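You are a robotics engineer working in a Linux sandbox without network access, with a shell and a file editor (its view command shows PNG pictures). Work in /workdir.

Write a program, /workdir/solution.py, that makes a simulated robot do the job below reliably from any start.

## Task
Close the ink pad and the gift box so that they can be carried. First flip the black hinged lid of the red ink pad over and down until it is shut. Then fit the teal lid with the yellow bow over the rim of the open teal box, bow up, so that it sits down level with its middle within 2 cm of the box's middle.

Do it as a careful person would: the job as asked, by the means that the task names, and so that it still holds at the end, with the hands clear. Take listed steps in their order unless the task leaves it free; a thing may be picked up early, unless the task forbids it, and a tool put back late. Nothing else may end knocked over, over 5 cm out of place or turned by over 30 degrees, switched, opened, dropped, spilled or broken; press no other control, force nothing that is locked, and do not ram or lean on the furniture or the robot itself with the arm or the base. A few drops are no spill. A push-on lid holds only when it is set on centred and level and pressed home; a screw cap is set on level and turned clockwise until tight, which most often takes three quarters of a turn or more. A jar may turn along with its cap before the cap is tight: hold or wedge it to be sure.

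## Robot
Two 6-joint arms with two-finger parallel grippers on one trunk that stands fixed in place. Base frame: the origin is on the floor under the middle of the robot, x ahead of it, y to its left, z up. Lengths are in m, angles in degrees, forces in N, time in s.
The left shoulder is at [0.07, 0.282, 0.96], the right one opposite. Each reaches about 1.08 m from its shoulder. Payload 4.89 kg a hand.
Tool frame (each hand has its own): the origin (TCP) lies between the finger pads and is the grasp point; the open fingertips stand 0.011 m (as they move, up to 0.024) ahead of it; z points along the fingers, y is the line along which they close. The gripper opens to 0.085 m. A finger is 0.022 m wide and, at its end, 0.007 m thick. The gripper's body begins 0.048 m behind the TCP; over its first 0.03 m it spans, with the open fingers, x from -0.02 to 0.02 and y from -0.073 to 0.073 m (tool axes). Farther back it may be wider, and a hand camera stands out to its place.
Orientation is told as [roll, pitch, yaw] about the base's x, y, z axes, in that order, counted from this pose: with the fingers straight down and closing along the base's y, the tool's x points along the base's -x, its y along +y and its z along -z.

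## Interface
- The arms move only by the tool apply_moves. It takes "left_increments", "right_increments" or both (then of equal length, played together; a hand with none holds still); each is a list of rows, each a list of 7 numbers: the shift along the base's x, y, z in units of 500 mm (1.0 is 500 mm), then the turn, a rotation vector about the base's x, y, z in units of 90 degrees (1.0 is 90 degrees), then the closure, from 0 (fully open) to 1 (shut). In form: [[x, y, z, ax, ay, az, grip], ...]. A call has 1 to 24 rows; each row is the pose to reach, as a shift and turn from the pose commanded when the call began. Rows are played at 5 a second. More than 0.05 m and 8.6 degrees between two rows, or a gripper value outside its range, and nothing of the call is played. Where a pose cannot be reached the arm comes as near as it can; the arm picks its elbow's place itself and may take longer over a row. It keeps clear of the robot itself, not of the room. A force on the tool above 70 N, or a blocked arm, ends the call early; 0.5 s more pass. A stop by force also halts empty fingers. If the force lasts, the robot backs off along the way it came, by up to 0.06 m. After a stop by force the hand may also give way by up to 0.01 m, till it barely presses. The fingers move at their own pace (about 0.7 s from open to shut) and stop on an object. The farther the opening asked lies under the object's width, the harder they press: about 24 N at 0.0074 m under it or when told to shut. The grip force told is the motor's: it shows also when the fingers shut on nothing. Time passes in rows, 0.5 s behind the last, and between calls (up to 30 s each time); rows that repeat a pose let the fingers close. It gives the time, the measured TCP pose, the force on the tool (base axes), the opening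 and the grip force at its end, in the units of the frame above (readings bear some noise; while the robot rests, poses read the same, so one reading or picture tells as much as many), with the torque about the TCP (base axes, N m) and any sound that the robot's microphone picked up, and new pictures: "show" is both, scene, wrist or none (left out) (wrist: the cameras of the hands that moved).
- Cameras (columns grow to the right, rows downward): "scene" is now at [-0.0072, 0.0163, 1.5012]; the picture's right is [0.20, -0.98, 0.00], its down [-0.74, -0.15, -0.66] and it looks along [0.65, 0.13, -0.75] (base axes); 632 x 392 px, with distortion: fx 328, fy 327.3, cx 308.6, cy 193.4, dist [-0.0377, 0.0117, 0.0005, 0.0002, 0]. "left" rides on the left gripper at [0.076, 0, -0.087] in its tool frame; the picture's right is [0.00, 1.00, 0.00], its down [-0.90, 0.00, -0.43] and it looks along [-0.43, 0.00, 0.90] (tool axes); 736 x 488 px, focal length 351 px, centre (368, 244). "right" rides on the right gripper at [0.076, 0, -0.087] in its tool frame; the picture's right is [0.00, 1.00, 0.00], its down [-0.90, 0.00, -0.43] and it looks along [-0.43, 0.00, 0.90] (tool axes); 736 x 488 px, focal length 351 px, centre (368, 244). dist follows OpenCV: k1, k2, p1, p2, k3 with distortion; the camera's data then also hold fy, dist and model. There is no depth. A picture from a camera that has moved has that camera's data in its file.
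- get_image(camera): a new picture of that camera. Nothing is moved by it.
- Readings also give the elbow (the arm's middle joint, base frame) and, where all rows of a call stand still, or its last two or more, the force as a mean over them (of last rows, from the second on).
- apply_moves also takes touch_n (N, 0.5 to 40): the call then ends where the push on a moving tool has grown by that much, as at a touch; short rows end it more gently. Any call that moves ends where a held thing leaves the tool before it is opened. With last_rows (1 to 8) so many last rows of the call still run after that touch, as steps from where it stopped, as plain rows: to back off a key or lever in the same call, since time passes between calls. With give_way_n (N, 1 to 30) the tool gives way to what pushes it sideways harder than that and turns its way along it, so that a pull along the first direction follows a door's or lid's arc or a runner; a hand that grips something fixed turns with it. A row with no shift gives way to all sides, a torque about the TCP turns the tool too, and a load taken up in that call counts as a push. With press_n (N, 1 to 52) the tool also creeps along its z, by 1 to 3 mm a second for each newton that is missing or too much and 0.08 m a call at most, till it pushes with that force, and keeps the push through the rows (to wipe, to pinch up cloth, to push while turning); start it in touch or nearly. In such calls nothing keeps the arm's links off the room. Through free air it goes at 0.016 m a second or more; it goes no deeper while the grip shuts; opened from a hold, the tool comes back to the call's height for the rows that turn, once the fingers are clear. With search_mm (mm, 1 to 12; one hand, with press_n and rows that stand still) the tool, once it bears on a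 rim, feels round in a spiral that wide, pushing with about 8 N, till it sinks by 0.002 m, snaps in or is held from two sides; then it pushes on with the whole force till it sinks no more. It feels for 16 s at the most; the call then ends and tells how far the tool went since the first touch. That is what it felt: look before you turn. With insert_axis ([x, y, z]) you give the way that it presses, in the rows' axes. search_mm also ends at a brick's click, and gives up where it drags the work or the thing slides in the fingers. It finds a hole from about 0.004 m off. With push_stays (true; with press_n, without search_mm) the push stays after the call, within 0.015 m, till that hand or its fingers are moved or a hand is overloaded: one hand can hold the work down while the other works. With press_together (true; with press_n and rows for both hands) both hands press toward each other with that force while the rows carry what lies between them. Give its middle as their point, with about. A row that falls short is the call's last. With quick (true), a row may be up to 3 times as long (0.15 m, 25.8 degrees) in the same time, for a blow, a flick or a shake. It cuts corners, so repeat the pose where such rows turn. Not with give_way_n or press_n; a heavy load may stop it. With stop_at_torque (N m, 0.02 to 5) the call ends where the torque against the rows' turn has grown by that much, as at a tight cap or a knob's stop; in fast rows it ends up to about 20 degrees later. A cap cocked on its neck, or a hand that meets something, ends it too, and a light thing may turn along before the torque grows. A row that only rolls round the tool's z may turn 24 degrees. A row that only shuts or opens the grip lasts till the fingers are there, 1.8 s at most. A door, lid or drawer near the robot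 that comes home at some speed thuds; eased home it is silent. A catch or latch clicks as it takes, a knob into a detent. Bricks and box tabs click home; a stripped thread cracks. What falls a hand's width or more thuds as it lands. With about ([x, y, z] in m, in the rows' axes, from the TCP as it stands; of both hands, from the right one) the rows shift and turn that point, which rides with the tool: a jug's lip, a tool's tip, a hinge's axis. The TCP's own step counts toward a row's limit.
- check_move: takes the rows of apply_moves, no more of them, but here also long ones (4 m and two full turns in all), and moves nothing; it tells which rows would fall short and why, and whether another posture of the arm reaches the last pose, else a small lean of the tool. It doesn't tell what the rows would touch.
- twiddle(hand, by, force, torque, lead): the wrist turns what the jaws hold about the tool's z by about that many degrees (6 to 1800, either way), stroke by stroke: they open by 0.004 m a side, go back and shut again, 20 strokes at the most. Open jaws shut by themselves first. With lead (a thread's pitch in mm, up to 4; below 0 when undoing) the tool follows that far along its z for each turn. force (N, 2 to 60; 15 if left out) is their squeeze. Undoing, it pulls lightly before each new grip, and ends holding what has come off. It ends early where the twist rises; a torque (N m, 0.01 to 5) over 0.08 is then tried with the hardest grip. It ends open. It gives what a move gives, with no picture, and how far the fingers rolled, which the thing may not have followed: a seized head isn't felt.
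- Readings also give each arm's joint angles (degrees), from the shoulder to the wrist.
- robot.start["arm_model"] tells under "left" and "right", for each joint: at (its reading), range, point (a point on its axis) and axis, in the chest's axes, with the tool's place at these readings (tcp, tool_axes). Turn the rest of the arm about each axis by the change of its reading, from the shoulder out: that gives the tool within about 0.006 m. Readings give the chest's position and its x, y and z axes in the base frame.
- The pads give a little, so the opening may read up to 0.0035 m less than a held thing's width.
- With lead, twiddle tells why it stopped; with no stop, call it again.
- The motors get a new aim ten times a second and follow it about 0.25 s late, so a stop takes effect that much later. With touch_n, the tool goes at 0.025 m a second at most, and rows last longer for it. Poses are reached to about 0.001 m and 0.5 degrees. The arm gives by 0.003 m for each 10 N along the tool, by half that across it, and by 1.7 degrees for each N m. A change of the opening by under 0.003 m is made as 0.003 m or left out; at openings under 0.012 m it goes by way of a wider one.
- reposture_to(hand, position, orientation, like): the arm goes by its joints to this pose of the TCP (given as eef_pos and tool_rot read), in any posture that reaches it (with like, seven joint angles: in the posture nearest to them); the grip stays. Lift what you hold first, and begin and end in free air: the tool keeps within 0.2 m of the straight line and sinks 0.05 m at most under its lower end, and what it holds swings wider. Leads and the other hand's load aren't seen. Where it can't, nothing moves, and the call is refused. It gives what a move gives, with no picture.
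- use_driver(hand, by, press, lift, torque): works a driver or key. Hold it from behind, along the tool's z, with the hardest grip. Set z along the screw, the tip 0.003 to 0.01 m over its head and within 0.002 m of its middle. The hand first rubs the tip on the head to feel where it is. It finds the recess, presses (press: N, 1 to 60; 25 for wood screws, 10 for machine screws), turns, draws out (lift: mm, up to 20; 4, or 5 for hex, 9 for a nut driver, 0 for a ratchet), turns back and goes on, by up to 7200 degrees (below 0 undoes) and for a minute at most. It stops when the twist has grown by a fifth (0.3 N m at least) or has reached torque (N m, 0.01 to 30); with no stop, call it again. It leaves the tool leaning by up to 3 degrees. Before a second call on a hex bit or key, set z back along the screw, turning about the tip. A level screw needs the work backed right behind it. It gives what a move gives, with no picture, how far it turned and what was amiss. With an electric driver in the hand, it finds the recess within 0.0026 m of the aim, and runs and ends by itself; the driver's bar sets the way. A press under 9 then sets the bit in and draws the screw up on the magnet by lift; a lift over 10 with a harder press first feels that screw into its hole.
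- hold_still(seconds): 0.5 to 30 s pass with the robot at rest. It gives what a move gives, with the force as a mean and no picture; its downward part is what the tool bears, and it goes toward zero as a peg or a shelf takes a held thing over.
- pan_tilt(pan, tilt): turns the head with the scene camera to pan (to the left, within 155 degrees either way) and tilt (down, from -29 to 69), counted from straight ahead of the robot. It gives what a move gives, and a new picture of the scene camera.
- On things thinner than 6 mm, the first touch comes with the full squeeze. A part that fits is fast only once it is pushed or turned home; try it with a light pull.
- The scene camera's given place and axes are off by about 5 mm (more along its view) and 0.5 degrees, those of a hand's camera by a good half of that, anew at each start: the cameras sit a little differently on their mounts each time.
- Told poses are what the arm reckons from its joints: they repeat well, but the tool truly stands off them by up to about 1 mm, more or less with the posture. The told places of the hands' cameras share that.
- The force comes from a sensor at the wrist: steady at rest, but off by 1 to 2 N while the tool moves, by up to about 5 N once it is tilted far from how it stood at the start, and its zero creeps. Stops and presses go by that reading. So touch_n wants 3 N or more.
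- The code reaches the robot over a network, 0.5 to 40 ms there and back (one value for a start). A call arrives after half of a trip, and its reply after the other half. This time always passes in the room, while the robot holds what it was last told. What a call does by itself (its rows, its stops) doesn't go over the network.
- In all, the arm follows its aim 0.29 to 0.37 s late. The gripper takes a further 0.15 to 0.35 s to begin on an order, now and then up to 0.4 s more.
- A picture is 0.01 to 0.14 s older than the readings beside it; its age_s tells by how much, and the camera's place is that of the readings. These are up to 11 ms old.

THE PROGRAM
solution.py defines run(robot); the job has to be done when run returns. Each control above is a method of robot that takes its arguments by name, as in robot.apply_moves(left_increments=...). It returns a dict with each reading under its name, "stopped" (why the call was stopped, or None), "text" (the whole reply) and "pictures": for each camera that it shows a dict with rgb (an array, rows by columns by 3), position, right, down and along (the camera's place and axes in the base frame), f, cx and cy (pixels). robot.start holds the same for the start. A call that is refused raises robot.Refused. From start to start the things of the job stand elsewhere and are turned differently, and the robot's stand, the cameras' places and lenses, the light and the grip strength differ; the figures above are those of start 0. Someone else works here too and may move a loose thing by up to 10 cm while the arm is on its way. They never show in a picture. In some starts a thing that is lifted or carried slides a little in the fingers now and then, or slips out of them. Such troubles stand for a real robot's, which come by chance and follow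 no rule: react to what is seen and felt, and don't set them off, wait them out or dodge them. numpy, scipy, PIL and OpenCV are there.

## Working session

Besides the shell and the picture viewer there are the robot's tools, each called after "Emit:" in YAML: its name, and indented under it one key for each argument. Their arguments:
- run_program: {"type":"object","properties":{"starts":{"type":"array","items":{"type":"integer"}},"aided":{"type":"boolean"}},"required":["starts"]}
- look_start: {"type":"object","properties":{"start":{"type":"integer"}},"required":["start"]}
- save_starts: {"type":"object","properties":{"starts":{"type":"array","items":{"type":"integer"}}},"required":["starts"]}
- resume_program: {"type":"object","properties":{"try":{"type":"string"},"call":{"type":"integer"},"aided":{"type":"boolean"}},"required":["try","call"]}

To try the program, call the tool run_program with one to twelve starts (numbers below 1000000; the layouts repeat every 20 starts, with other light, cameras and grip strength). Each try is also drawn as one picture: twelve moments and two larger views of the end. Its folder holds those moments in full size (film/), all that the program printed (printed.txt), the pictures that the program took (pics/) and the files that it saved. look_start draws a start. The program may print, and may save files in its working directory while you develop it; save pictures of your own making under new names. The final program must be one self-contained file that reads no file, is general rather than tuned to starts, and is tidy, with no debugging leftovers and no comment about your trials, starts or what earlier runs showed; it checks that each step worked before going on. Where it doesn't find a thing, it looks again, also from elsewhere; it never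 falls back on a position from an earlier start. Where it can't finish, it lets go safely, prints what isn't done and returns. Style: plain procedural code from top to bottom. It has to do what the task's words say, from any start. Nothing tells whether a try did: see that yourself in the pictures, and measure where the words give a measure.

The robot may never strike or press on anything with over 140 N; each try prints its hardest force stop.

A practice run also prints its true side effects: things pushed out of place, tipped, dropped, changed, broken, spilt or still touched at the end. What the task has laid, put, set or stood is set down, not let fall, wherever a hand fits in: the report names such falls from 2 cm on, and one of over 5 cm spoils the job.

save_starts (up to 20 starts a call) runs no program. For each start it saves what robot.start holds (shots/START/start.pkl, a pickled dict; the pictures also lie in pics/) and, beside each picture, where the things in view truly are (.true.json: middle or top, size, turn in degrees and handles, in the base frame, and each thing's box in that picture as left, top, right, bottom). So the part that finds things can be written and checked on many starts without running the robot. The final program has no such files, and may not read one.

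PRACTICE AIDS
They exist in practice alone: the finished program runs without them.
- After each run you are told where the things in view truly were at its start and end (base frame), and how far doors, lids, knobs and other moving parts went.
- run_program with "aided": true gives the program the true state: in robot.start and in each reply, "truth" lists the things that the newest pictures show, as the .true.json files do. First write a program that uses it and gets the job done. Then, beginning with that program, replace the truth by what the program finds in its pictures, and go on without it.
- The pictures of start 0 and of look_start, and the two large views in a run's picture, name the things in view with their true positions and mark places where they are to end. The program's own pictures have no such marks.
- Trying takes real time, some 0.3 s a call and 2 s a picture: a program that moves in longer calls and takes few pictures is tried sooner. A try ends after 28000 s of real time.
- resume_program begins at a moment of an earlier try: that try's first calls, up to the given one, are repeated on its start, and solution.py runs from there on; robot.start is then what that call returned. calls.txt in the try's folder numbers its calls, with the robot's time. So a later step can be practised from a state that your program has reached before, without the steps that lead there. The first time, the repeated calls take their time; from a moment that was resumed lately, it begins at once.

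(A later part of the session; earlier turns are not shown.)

View /tmp/m0.png

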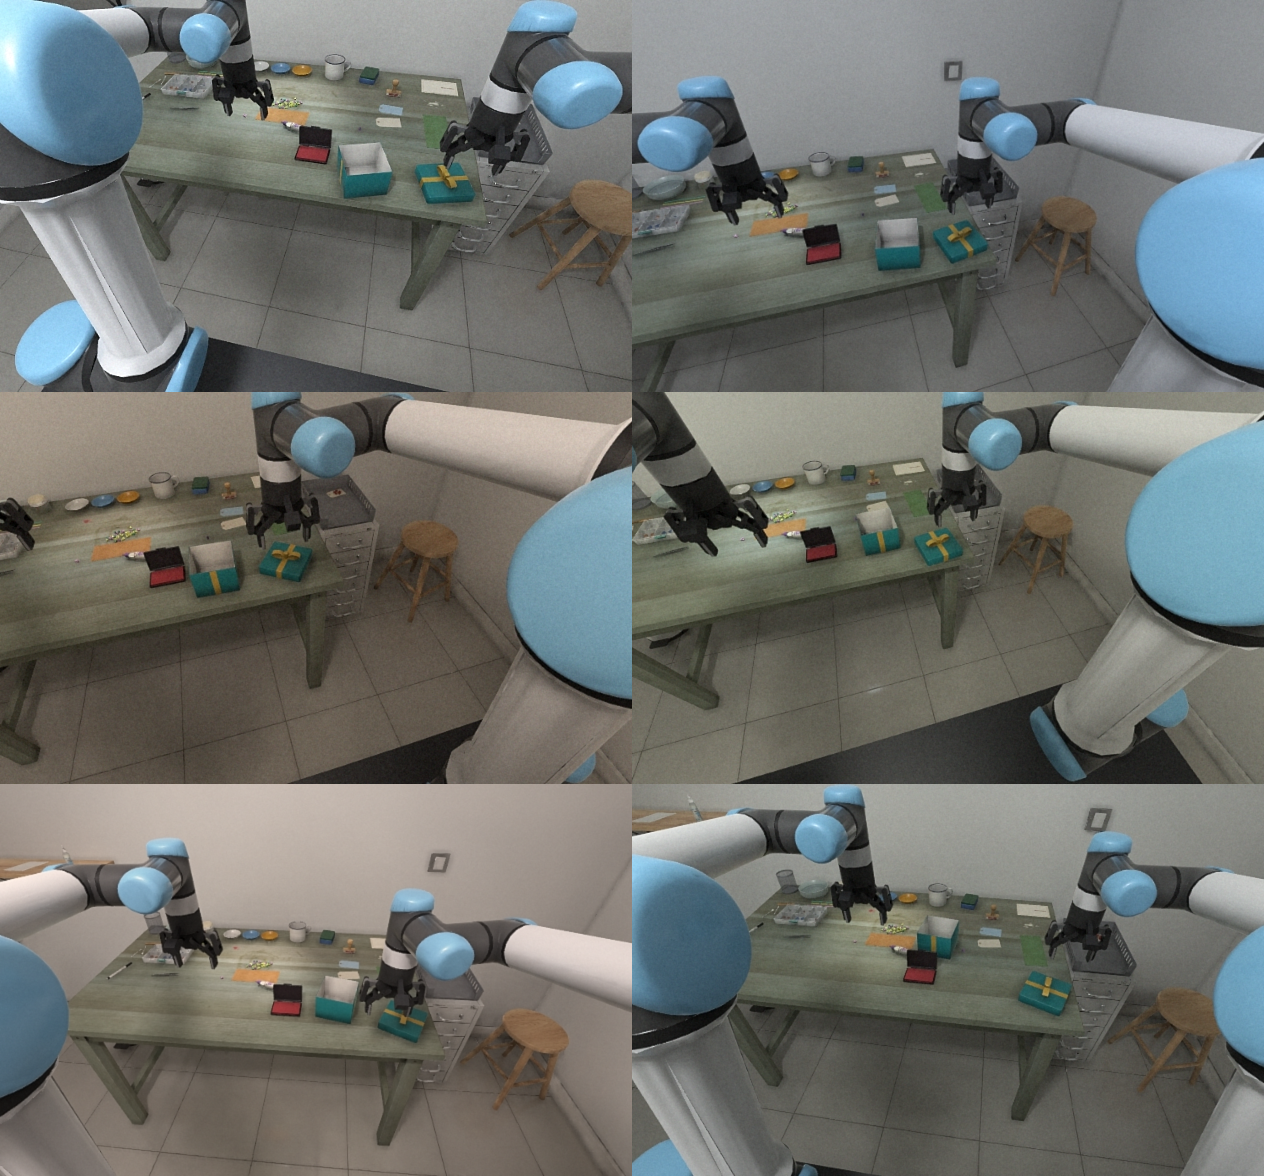

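View /tmp/m1.png

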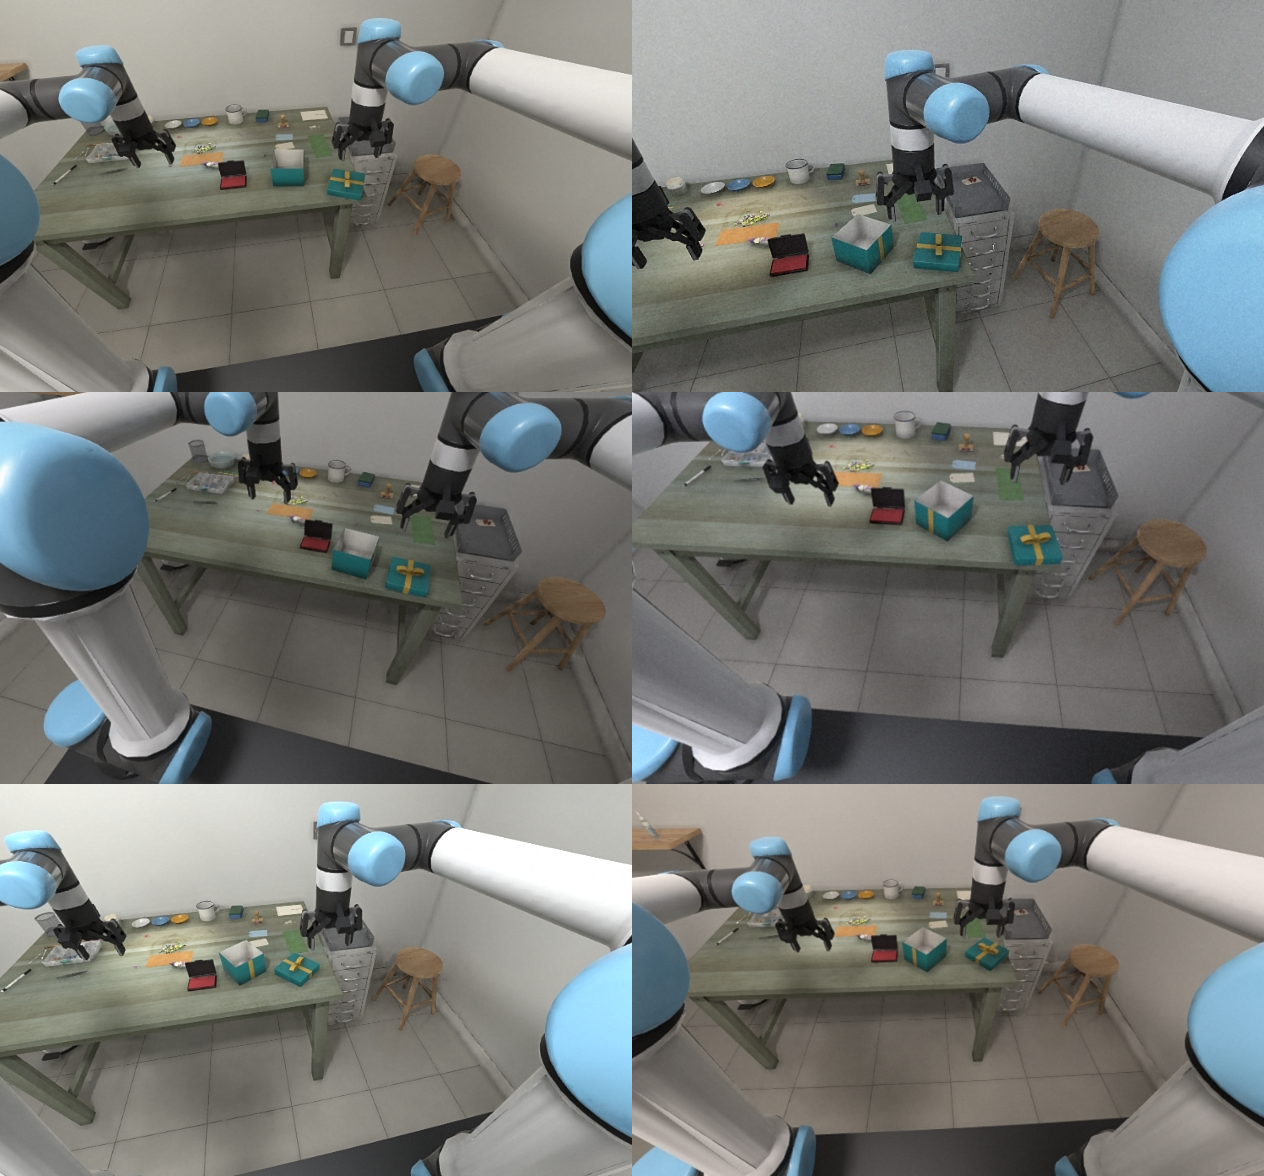

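View /tmp/m2.png

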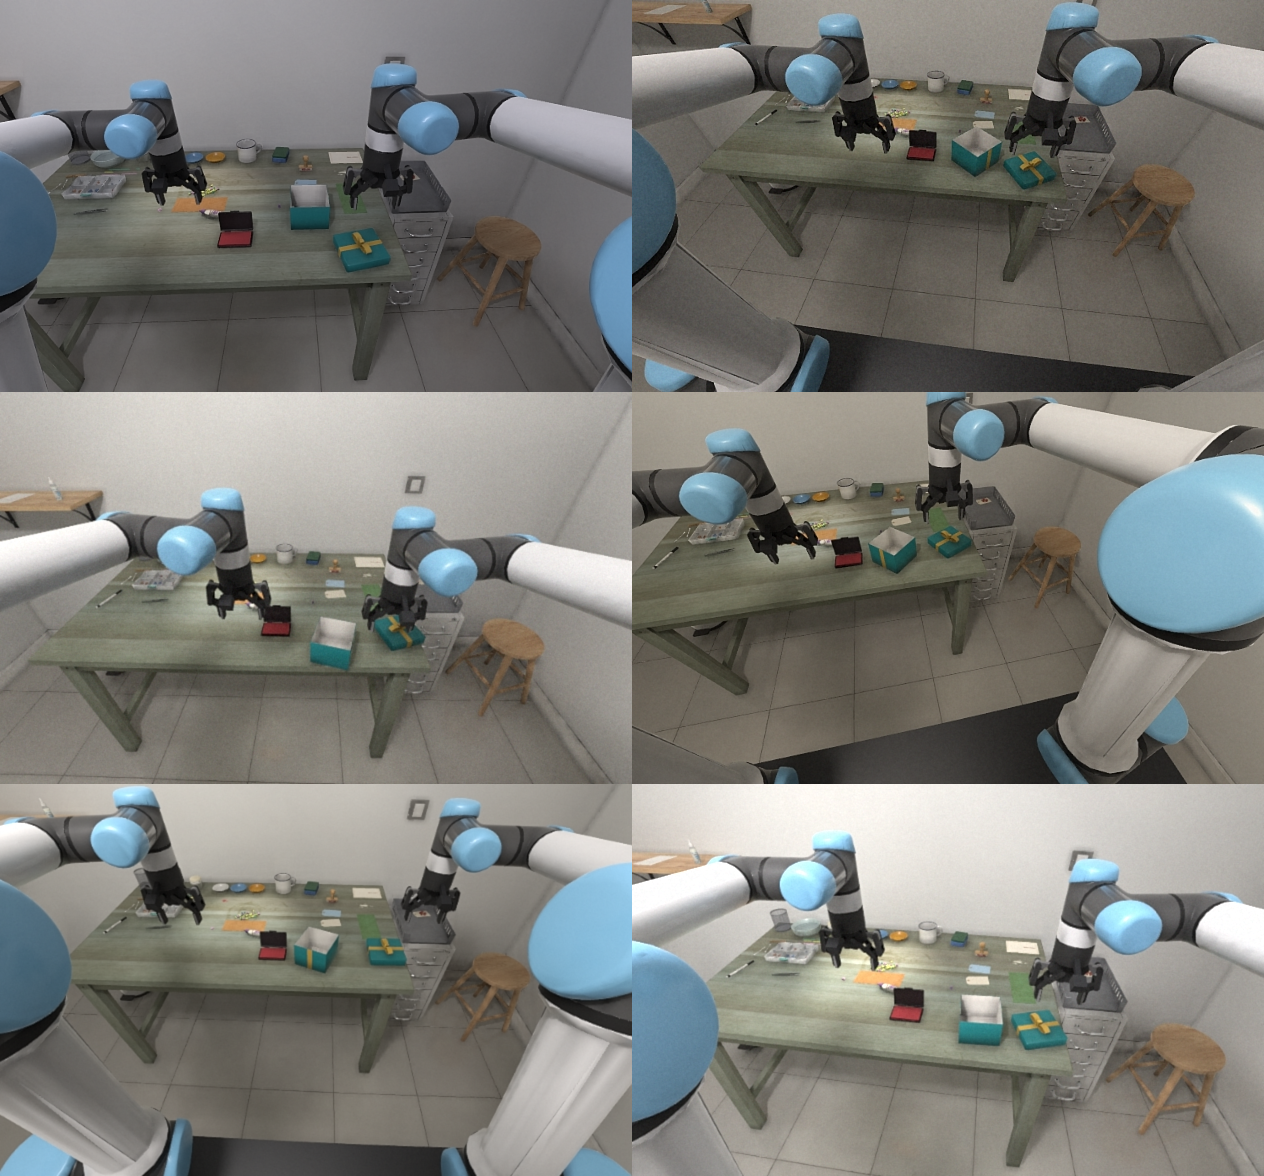

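```bash
cd /workdir && mkdir -p dev && cat > dev/base.py <<'E'
import pickle
import numpy as np
from scipy.spatial.transform import Rotation as Rot
DOWN=np.diag([-1.,1.,-1.])
S={}
SHOTS=[]
def pose(h):
    r=S['r']; return np.array(r[h+'_eef_pos']), Rot.from_euler('xyz',r[h+'_tool_rot'],degrees=True).as_matrix()@DOWN
def ori(yaw,tilt=0,roll=0):
    return Rot.from_euler('xyz',[roll,-tilt,yaw],degrees=True).as_matrix()@DOWN
def go(robot,h,p,R=None,g=None,step=0.04,astep=8,hold=0,**kw):
    p0,R0=pose(h)
    if R is None: R=R0
    if g is None: g=S.get(h,0)
    S[h]=g
    d=np.array(p)-p0; w=Rot.from_matrix(R@R0.T).as_rotvec(degrees=True)
    n=int(max(1,np.ceil(np.linalg.norm(d)/step),np.ceil(np.linalg.norm(w)/astep)))
    k=0
    while k<n:
        m=min(24-hold,n-k)
        rows=[list(d*(i+1)/n/0.5)+list(w*(i+1)/n/90)+[g] for i in range(m)]
        k+=m
        if k==n: rows+=[rows[-1]]*hold
        r=robot.apply_moves(**{h+'_increments':[[float(x) for x in r] for r in rows]},**kw); S['r']=r
        if r['stopped']: break
    print(h,'t',r['time'],'want',np.round(p,4),'at',r[h+'_eef_pos'],r[h+'_tool_rot'],'F',r[h+'_force'],'T',r[h+'_ft_torque'],'w',r[h+'_grip_width'],r[h+'_grip_force'],'stop',r['stopped'])
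    return r
def shot(robot,c,name):
    r=robot.get_image(camera=c)
    SHOTS.append(dict(name=name,cam=c,pic=r['pictures'][c],truth=r.get('truth'),read={k:v for k,v in S['r'].items() if k not in('pictures',)}))
    pickle.dump(SHOTS,open('shots.pkl','wb'))
    return r
def truth(r):
    t=r['truth']
    if isinstance(t,dict): t=t.get('things',t)
    return {x['name']:x for x in t}
E
cat dev/base.py > solution.py; cat >> solution.py <<'E'
def run(robot):
    S['r']=robot.start
    print(robot.start['truth'])
    T=truth(robot.start)
    L=np.array(T['box lid']['centre']); B=np.array(T['gift box']['centre']); P=np.array(T['ink pad']['centre'])
    y=T['box lid']['yaw']
    r=go(robot,'right',[L[0],L[1],0.92],ori(y)); print(r['text']); print(r.keys())
    r=shot(robot,'right','lid top'); print(r['text'],r.keys())
    go(robot,'right',[L[0],L[1],0.84],ori(y)); shot(robot,'right','lid near')
    go(robot,'right',[L[0],L[1],0.84],ori(y+90)); shot(robot,'right','lid near90')
    R=ori(y+90,35); go(robot,'right',np.array([L[0],L[1],0.81])-0.05*R[:,2],R); shot(robot,'right','lid side90')
    R=ori(y,35); go(robot,'right',np.array([L[0],L[1],0.81])-0.05*R[:,2],R); shot(robot,'right','lid side')
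    go(robot,'right',[L[0],L[1],1.0],ori(y))
    yb=T['gift box']['yaw']+180
    go(robot,'right',[B[0],B[1],1.0],ori(yb)); shot(robot,'right','box top')
    go(robot,'right',[B[0],B[1],0.91],ori(yb)); shot(robot,'right','box near')
    go(robot,'right',[B[0],B[1],1.0],ori(yb))
    go(robot,'right',[0.55,-0.35,1.05],ori(0))
    go(robot,'left',[P[0]+0.04,P[1],0.95],ori(0)); shot(robot,'left','pad top')
    go(robot,'left',[P[0]+0.04,P[1],0.88],ori(0)); shot(robot,'left','pad near')
    R=ori(-90,35); go(robot,'left',np.array([P[0]+0.03,P[1]+0.06,0.88]),R); shot(robot,'left','pad side')
    go(robot,'left',[P[0]+0.04,P[1],0.95],ori(0),g=1); shot(robot,'left','pad top shut')
    r=robot.pan_tilt(pan=0,tilt=42); print(r['text'])
    r=robot.check_move(left_increments=[[0.1,0,0,0,0,0,1],[0.2,0,0,0,0,0,1],[0.3,0,0,0,0,0,1]]); print(r)
    r=robot.check_move(left_increments=[[-0.1,0,0,0,0,0,1]]); print(r)
E
```

```text
(no output)
```

Emit:
run_program:
  starts: [0]
  aided: true

```text
start 0: the program ran to its end; ended at 32 s after 28 calls; force stops 0; side effects: none; picture: runs/002_start0/film.png
truly, at the start (base frame, m): ink pad lid middle [0.848, 0.19, 0.803], turned to 100.3 degrees (shut 0.0, open 180.0); box lid middle [0.746, -0.231, 0.786], turned 16.0 degrees; gift box middle [0.714, 0.018, 0.808], turned -162.0 degrees; ink pad middle [0.802, 0.19, 0.766], turned -90.0 degrees; craft glue bottle middle [0.928, 0.285, 0.772], turned -20.0 degrees; craft glue nozzle middle [0.943, 0.328, 0.772], turned -20.0 degrees; gift envelope middle [1.0, 0.35, 0.76], turned -91.0 degrees; orange envelope end middle [0.999, 0.276, 0.761], turned to -0.6 degrees (shut 0.0, open 70.0); quilled triangle middle [0.971, 0.493, 0.762], turned -90.0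 degrees
truly, at the end (base frame, m): ink pad lid middle [0.848, 0.19, 0.803], turned to 100.3 degrees (shut 0.0, open 180.0); box lid middle [0.812, -0.235, 0.786], turned 15.0 degrees; gift box middle [0.714, 0.018, 0.808], turned -162.0 degrees; ink pad middle [0.802, 0.19, 0.766], turned -90.0 degrees; craft glue bottle middle [0.928, 0.285, 0.772], turned -20.0 degrees; craft glue nozzle middle [0.943, 0.328, 0.772], turned -20.0 degrees; orange envelope end middle [0.999, 0.276, 0.761], turned to -0.6 degrees (shut 0.0, open 70.0); craft glue tip cap middle [0.97, 0.05, 0.767], turned -90.0 degrees; gift envelope middle [1.0, 0.35, 0.76], turned -91.0 degrees; quilled triangle middle [1.056, 0.348, 0.763], turned -90.0 degrees; quilled triangle middle [1.054, 0.366, 0.762], turned -90.0 degrees; quilled coil middle [1.048, 0.374, 0.762], turned -90.0 degrees; orange envelope end middle [1.001, 0.424, 0.76], turned to 0.1 degrees (shut 0.0, open 70.0); quilled triangle middle [1.062, 0.374, 0.762], turned -90.0 degrees; quilled triangle middle [1.073, 0.37, 0.763], turned -90.0 degrees; quilled coil middle [1.078, 0.378, 0.762], turned -90.0 degrees
truly, parts that move: ink pad lid turns from 0 (shut) to 180 (open) degrees: 100.3 at the start, 100.3 to 100.3 on the way, 100.3 at the end; orange envelope end turns from 0 (shut) to 70 (open) degrees: -0.6 at the start, -0.6 to -0.6 on the way, -0.6 at the end; green envelope end turns from 0 (shut) to 70 (open) degrees: 0.1 at the start, 0.1 to 0.1 on the way, 0.1 at the end; green envelope end turns from 0 (shut) to 70 (open) degrees: -0.6 at the start, -0.6 to -0.6 on the way, -0.6 at the end; orange envelope flap turns from 0 (shut) to 178 (open) degrees: -0 at the start, -0 to -0 on the way, -0 at the end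; green envelope end turns from 0 (shut) to 70 (open) degrees: 0.1 at the start, 0.1 to 0.1 on the way, 0.1 at the end; orange envelope end turns from 0 (shut) to 70 (open) degrees: -0.6 at the start, -0.6 to -0.6 on the way, -0.6 at the end; orange envelope end turns from 0 (shut) to 70 (open) degrees: 0.1 at the start, 0.1 to 0.1 on the way, 0.1 at the end
.19, 0.803], 'handles': [[0.851, 0.19, 0.842]], 'moves': 'turns', 'axis': [0.0, 1.0, 0.0], 'pivot': [0.837, 0.19, 0.768], 'now': 100.3, 'shut_open': [0.0, 180.0]}, {'name': 'box lid', 'centre': [0.812, -0.235, 0.786], 'size': [0.139, 0.139, 0.052], 'yaw': 15.0, 'tilt': 0, 'foot_top_z': [0.76, 0.812]}, {'name': 'gift box', 'centre': [0.714, 0.018, 0.808], 'size': [0.131, 0.131, 0.097], 'yaw': -162.0, 'tilt': 0, 'foot_top_z': [0.76, 0.857]}, {'name': 'ink pad', 'centre': [0.802, 0.19, 0.766], 'size': [0.11, 0.074, 0.012], 'yaw': -90.0, 'tilt': 0, 'foot_top_z': [0.76, 0.772]}, {'name': 'craft glue bottle', 'centre': [0.928, 0.285, 0.772], 'size': [0.025, 0.025, 0.086], 'yaw': -20.0, 'tilt': 90, 'foot_top_z': [0.758, 0.786]}, {'name': 'craft glue nozzle', 'centre': [0.943, 0.328, 0.772], 'size': [0.017, 0.017, 0.026], 'yaw': -20.0, 'tilt': 90, 'foot_top_z': [0.763, 0.782]}, {'name': 'orange envelope flap', 'centre': [0.999, 0.266, 0.76], 'handles': [[0.999, 0.279, 0.76]], 'moves': 'turns', 'axis': [-1.0, 0.01, 0.0], 'pivot': [0.999, 0.252, 0.761], 'now': -0.0, 'shut_open': [0.0, 178.0]}, {'name': 'orange envelope end', 'centre': [0.999, 0.276, 0.761], 'moves': 'turns', 'axis': [1.0, -0.01, 0.0], 'pivot': [0.999, 0.3, 0.761], 'now': -0.6, 'shut_open': [0.0, 70.0]}, {'name': 'craft glue tip cap', 'centre': [0.97, 0.05, 0.767], 'size': [0.008, 0.008, 0.014], 'yaw': -90.0, 'tilt': 0, 'foot_top_z': [0.76, 0.773]}, {'name': 'gift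 envelope', 'centre': [1.0, 0.35, 0.76], 'size': [0.195, 0.086, 0.001], 'yaw': -91.0, 'tilt': 0, 'foot_top_z': [0.76, 0.761]}, {'name': 'quilled triangle', 'centre': [1.056, 0.348, 0.763], 'size': [0.013, 0.017, 0.005], 'yaw': -90.0, 'tilt': 0, 'foot_top_z': [0.76, 0.765]}, {'name': 'quilled triangle', 'centre': [1.054, 0.366, 0.762], 'size': [0.017, 0.015, 0.005], 'yaw': -90.0, 'tilt': 0, 'foot_top_z': [0.76, 0.765]}, {'name': 'quilled coil', 'centre': [1.048, 0.374, 0.762], 'size': [0.008, 0.008, 0.005], 'yaw': -90.0, 'tilt': 0, 'foot_top_z': [0.76, 0.765]}, {'name': 'orange envelope end', 'centre': [1.001, 0.424, 0.76], 'moves': 'turns', 'axis': [1.0, -0.01, 0.0], 'pivot': [1.001, 0.4, 0.761], 'now': 0.1, 'shut_open': [0.0, 70.0]}, {'name': 'quilled triangle', 'centre': [1.062, 0.374, 0.762], 'size': [0.018, 0.015, 0.005], 'yaw': -90.0, 'tilt': 0, 'foot_top_z': [0.76, 0.765]}, {'name': 'quilled triangle', 'centre': [1.073, 0.37, 0.763], 'size': [0.014, 0.019, 0.005], 'yaw': -90.0, 'tilt': 0, 'foot_top_z': [0.76, 0.765]}], 'pictures': {}}
```

```bash
cd /workdir/runs/002_start0 && ls . pics film && cut -c1-700 printed.txt | tail -n +2 | head -120; cat calls.txt | cut -c1-200 | head -40
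```

```text
.:
calls.txt
film
film.png
pics
printed.txt
shots.pkl
solution.py

film:
00_0s.png
01_6s.png
02_6s.png
03_13s.png
04_13s.png
05_20s.png
06_20s.png
07_28s.png
08_28s.png
09_32s.png
10_32s.png
11_32s.png

pics:
000_left.json
000_left.png
000_right.json
000_right.png
000_scene.json
000_scene.png
002_right.json
002_right.png
004_right.json
004_right.png
007_right.json
007_right.png
009_right.json
009_right.png
011_right.json
011_right.png
015_right.json
015_right.png
017_right.json
017_right.png
022_left.json
022_left.png
024_left.json
024_left.png
027_left.json
027_left.png
029_left.json
029_left.png
030_scene.json
030_scene.png
right t 2.1 want [ 0.746 -0.231  0.92 ] at [0.7458, -0.2313, 0.9197] [0.1, 0.0, 15.8] F [0.2, 0.5, 0.4] T [-0.08, 0.01, -0.01] w 0.0853 0.1 stop None
time: 2.1
left_eef_pos: [0.6427, 0.3282, 1.0185]
left_tool_rot: [0.0, 0.0, 0.0]
left_force: [-0.7, 0.0, -0.3]
left_ft_torque: [0.01, -0.1, 0.0]
left_grip_width: 0.0853
left_grip_force: 0.1
left_joint angles: [-4.2, 13.5, 0.0, 93.2, 106.7, 90.0, -4.2]
left_elbow: [0.159, 0.4201, 1.373]
right_eef_pos: [0.7458, -0.2313, 0.9197]
right_tool_rot: [0.1, 0.0, 15.8]
right_force: [0.2, 0.5, 0.4]
right_ft_torque: [-0.08, 0.01, -0.01]
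right_grip_width: 0.0853
right_grip_force: 0.1
right_joint angles: [4.5, 33.9, 0.0, 78.8, 112.6, 89.9, -11.3]
right_elbow: [0.296, -0.3941, 1.3131]
right joints allow a turn about the tool's z of: [180.0, -160.0]
chest position: [-0.0001, 0.0001, 0.9601]
chest axes: [[1.0, 0.0001, 0.0001], [-0.0001, 1.0, 0.0], [-0.0001, 0.0, 1.0]]
head pan, tilt: [11.7, 48.7]
dict_keys(['stopped', 'text', 'time', 'left_eef_pos', 'left_tool_rot', 'left_force', 'left_ft_torque', 'left_grip_width', 'left_grip_force', 'left_joint angles', 'left_elbow', 'right_eef_pos', 'right_tool_rot', 'right_force', 'right_ft_torque', 'right_grip_width', 'right_grip_force', 'right_joint angles', 'right_elbow', "right joints allow a turn about the tool's z of", 'chest position', 'chest axes', 'head pan, tilt', 'truth', 'pictures'])
taken dict_keys(['stopped', 'text', 'taken', 'truth', 'pictures'])
right t 3.1 want [ 0.746 -0.231  0.84 ] at [0.7459, -0.2302, 0.8403] [0.1, -0.1, 16.3] F [0.2, 0.5, 0.6] T [-0.07, 0.01, 0.01] w 0.0853 0.0 stop None
right t 6.2 want [ 0.746 -0.231  0.84 ] at [0.7468, -0.2319, 0.8403] [-0.1, 0.0, 106.0] F [0.2, 0.5, -0.3] T [-0.08, 0.03, -0.01] w 0.0853 0.1 stop None
right t 7.9 want [ 0.7539 -0.2586  0.851 ] at [0.7532, -0.2581, 0.8509] [-0.1, -34.7, 106.1] F [0.5, 1.8, 0.3] T [-0.24, 0.06, 0.07] w 0.0853 0.0 stop None
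right t 10.9 want [ 0.7184 -0.2389  0.851 ] at [0.7183, -0.2396, 0.8509] [-0.1, -35.5, 15.9] F [1.0, 0.3, 1.5] T [-0.11, 0.22, 0.01] w 0.0853 0.2 stop None
right t 12.6 want [ 0.746 -0.231  1.   ] at [0.7462, -0.2303, 1.0003] [0.1, 0.3, 15.8] F [0.4, 0.3, 0.2] T [-0.04, 0.05, -0.02] w 0.0853 0.0 stop None
right t 14.6 want [0.714 0.018 1.   ] at [0.7133, 0.0183, 0.9995] [-0.2, -0.2, 17.9] F [-0.3, 0.2, 0.2] T [-0.03, -0.07, 0.0] w 0.0853 0.1 stop None
right t 15.9 want [0.714 0.018 0.91 ] at [0.7147, 0.0177, 0.9101] [0.0, 0.2, 18.4] F [0.4, 0.0, 1.0] T [0.0, 0.05, 0.01] w 0.0853 0.0 stop None
right t 17.2 want [0.714 0.018 1.   ] at [0.714, 0.0177, 0.9997] [0.0, 0.0, 17.9] F [0.2, 0.5, 0.3] T [-0.06, 0.04, -0.01] w 0.0853 0.0 stop None
right t 20.0 want [ 0.55 -0.35  1.05] at [0.5493, -0.3501, 1.0504] [0.3, -0.1, -0.2] F [-0.2, 0.4, 0.6] T [-0.04, 0.0, -0.01] w 0.0853 0.0 stop None
left t 22.9 want [0.842 0.19  0.95 ] at [0.8422, 0.1913, 0.9511] [0.0, 0.0, 0.0] F [-0.2, -0.4, -0.2] T [0.04, -0.04, 0.0] w 0.0853 0.1 stop None
left t 24.1 want [0.842 0.19  0.88 ] at [0.8419, 0.1902, 0.8788] [0.0, 0.1, 0.0] F [-0.4, 0.0, 0.3] T [0.01, -0.09, 0.01] w 0.0853 0.1 stop None
left t 28.0 want [0.832 0.25  0.88 ] at [0.8316, 0.248, 0.8808] [0.0, -35.1, -90.0] F [-0.6, 1.1, -0.9] T [-0.22, -0.07, 0.06] w 0.0853 0.0 stop None
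left t 31.1 want [0.842 0.19  0.95 ] at [0.8419, 0.1904, 0.9496] [0.2, 0.0, 0.1] F [-0.2, 0.1, -0.7] T [0.0, -0.05, 0.0] w 0.0 14.0 stop None
time: 32.3
left_eef_pos: [0.842, 0.1904, 0.9497]
left_tool_rot: [0.2, -0.1, 0.0]
left_force: [-0.2, 0.2, -0.6]
left_ft_torque: [-0.02, -0.03, 0.0]
left_grip_width: 0.0
left_grip_force: 13.8
left_joint angles: [6.9, 47.9, 0.0, 49.8, 97.8, 90.2, 6.9]
left_elbow: [0.3721, 0.3752, 1.2451]
right_eef_pos: [0.5496, -0.3496, 1.0501]
right_tool_rot: [0.1, 0.0, -0.1]
right_force: [-0.1, 1.2, 0.3]
right_ft_torque: [-0.17, -0.02, 0.0]
right_grip_width: 0.0853
right_grip_force: 0.0
right_joint angles: [-7.6, -0.6, 0.0, 104.3, 103.6, 89.9, -7.5]
right_elbow: [0.0561, -0.4119, 1.385]
chest position: [0.0, 0.0001, 0.9601]
chest axes: [[1.0, 0.0, 0.0], [0.0, 1.0, 0.0], [0.0, 0.0, 1.0]]
head pan, tilt: [0.0, 42.0]
{'stopped': None, 'text': 'left hand would fall short: row 2, 3 (row 2: joint 3 at its end (1 is at the shoulder); short by 0.018 m and 0.0 degrees; no clear posture reaches the last pose from here)', 'left hand would fall short': 'row 2, 3 (row 2: joint 3 at its end (1 is at the shoulder); short by 0.018 m and 0.0 degrees; no clear posture reaches the last pose from here)', 'truth': [{'name': 'ink pad lid', 'centre': [0.848, 0.19, 0.803], 'handles': [[0.851, 0.19, 0.842]], 'moves': 'turns', 'axis': [0.0, 1.0, 0.0], 'pivot': [0.837, 0.19, 0.768], 'now': 100.3, 'shut_open': [0.0, 180.0]}, {'name': 'box lid', 'centre': [0.812, -0.235, 0.786], 'size': [0.139, 0.139, 0.052], 'yaw': 15.0, 'tilt':
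{'stopped': None, 'text': 'every row is in reach', 'every row is in reach': '', 'truth': [{'name': 'ink pad lid', 'centre': [0.848, 0.19, 0.803], 'handles': [[0.851, 0.19, 0.842]], 'moves': 'turns', 'axis': [0.0, 1.0, 0.0], 'pivot': [0.837, 0.19, 0.768], 'now': 100.3, 'shut_open': [0.0, 180.0]}, {'name': 'box lid', 'centre': [0.812, -0.235, 0.786], 'size': [0.139, 0.139, 0.052], 'yaw': 15.0, 'tilt': 0, 'foot_top_z': [0.76, 0.812]}, {'name': 'gift box', 'centre': [0.714, 0.018, 0.808], 'size': [0.131, 0.131, 0.097], 'yaw': -162.0, 'tilt': 0, 'foot_top_z': [0.76, 0.857]}, {'name': 'ink pad', 'centre': [0.802, 0.19, 0.766], 'size': [0.11, 0.074, 0.012], 'yaw': -90.0, 'tilt': 0, 'foot_top_z': [0
1 2.1 s apply_moves
2 2.1 s get_image
3 3.1 s apply_moves
4 3.2 s get_image
5 6.2 s apply_moves
6 6.2 s get_image
7 7.9 s apply_moves
8 7.9 s get_image
9 10.9 s apply_moves
10 10.9 s get_image
11 12.6 s apply_moves
12 14.6 s apply_moves
13 14.6 s get_image
14 15.9 s apply_moves
15 15.9 s get_image
16 17.2 s apply_moves
17 20.0 s apply_moves
18 22.9 s apply_moves
19 22.9 s get_image
20 24.1 s apply_moves
21 24.1 s get_image
22 28.0 s apply_moves
23 28.1 s get_image
24 31.1 s apply_moves
25 31.1 s get_image
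26 32.3 s pan_tilt
27 32.3 s check_move
28 32.4 s check_move
```

View /workdir/runs/002_start0/film.png

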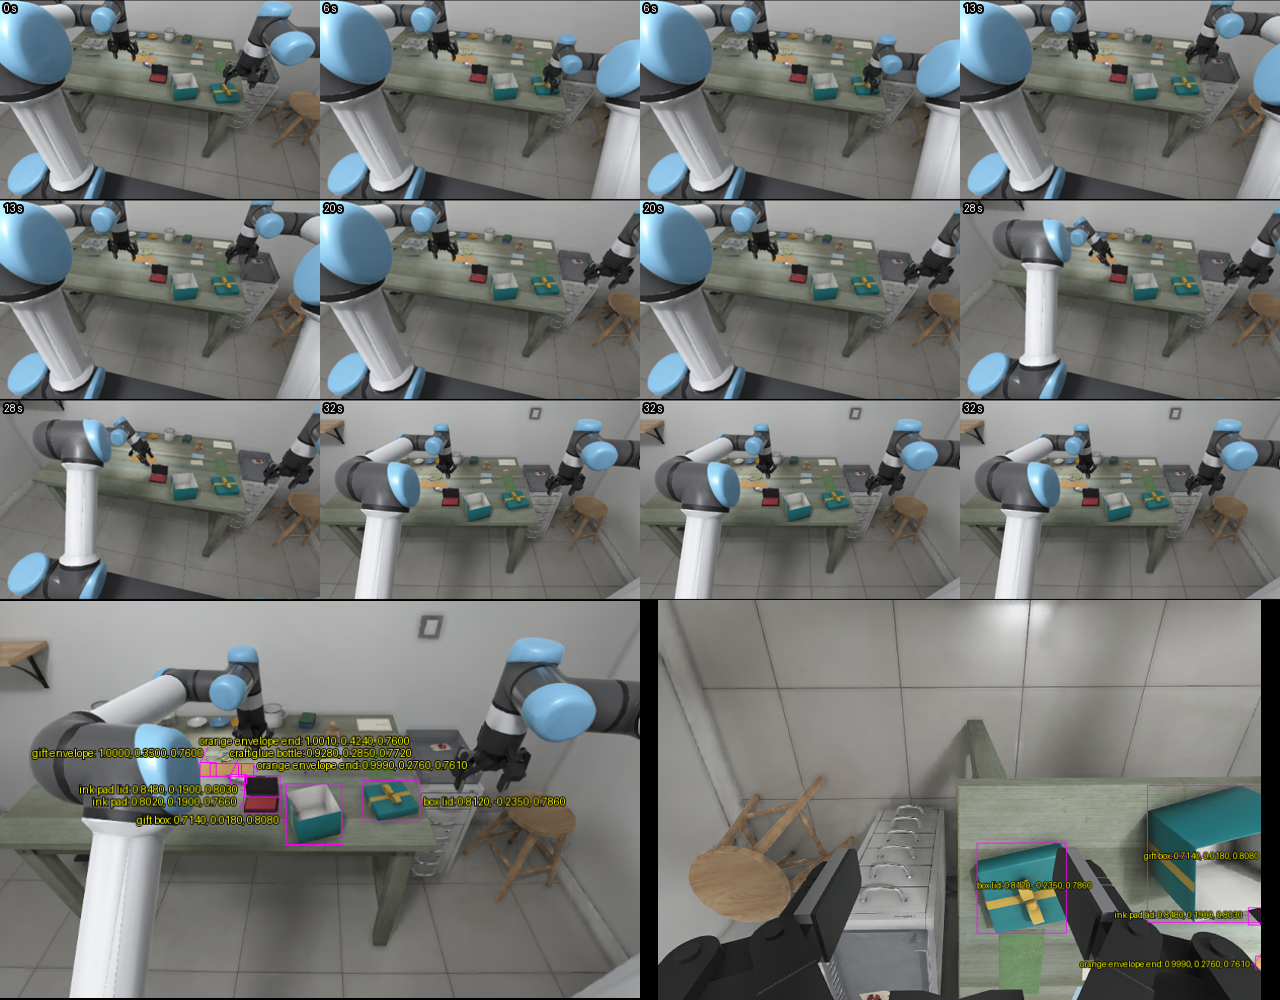

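```bash
cd /workdir && cat > mont.py <<'E'
import sys
from PIL import Image, ImageDraw
fs=sys.argv[2:]; ims=[Image.open(f).convert('RGB') for f in fs]
import os
sc=float(os.environ.get('SC',1)); c=int(os.environ.get('C',2))
w=int(max(i.width for i in ims)*sc); h=int(max(i.height for i in ims)*sc)
W=Image.new('RGB',(w*c,h*((len(ims)+c-1)//c)))
for k,i in enumerate(ims):
    i=i.resize((int(i.width*sc),int(i.height*sc)),Image.LANCZOS); ImageDraw.Draw(i).text((2,2),fs[k][-40:],fill=(255,255,0)); W.paste(i,(w*(k%c),h*(k//c)))
W.save(sys.argv[1])
E
P=runs/002_start0/pics; python3 mont.py /tmp/a.png $P/002_right.png $P/004_right.png $P/007_right.png $P/009_right.png $P/011_right.png $P/015_right.png;  python3 mont.py /tmp/b.png $P/017_right.png $P/022_left.png $P/024_left.png $P/027_left.png $P/029_left.png
python3 -c "
import pickle
for s in pickle.load(open('runs/002_start0/shots.pkl','rb')):
    print(s['name'],[t['centre'] for t in s['truth'] if t['name']=='box lid'])
"
```

```text
lid top [[0.746, -0.231, 0.786]]
lid near [[0.788, -0.233, 0.786]]
lid near90 [[0.812, -0.235, 0.786]]
lid side90 [[0.812, -0.235, 0.786]]
lid side [[0.812, -0.235, 0.786]]
box top [[0.812, -0.235, 0.786]]
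box near [[0.812, -0.235, 0.786]]
pad top [[0.812, -0.235, 0.786]]
pad near [[0.812, -0.235, 0.786]]
pad side [[0.812, -0.235, 0.786]]
pad top shut [[0.812, -0.235, 0.786]]
```

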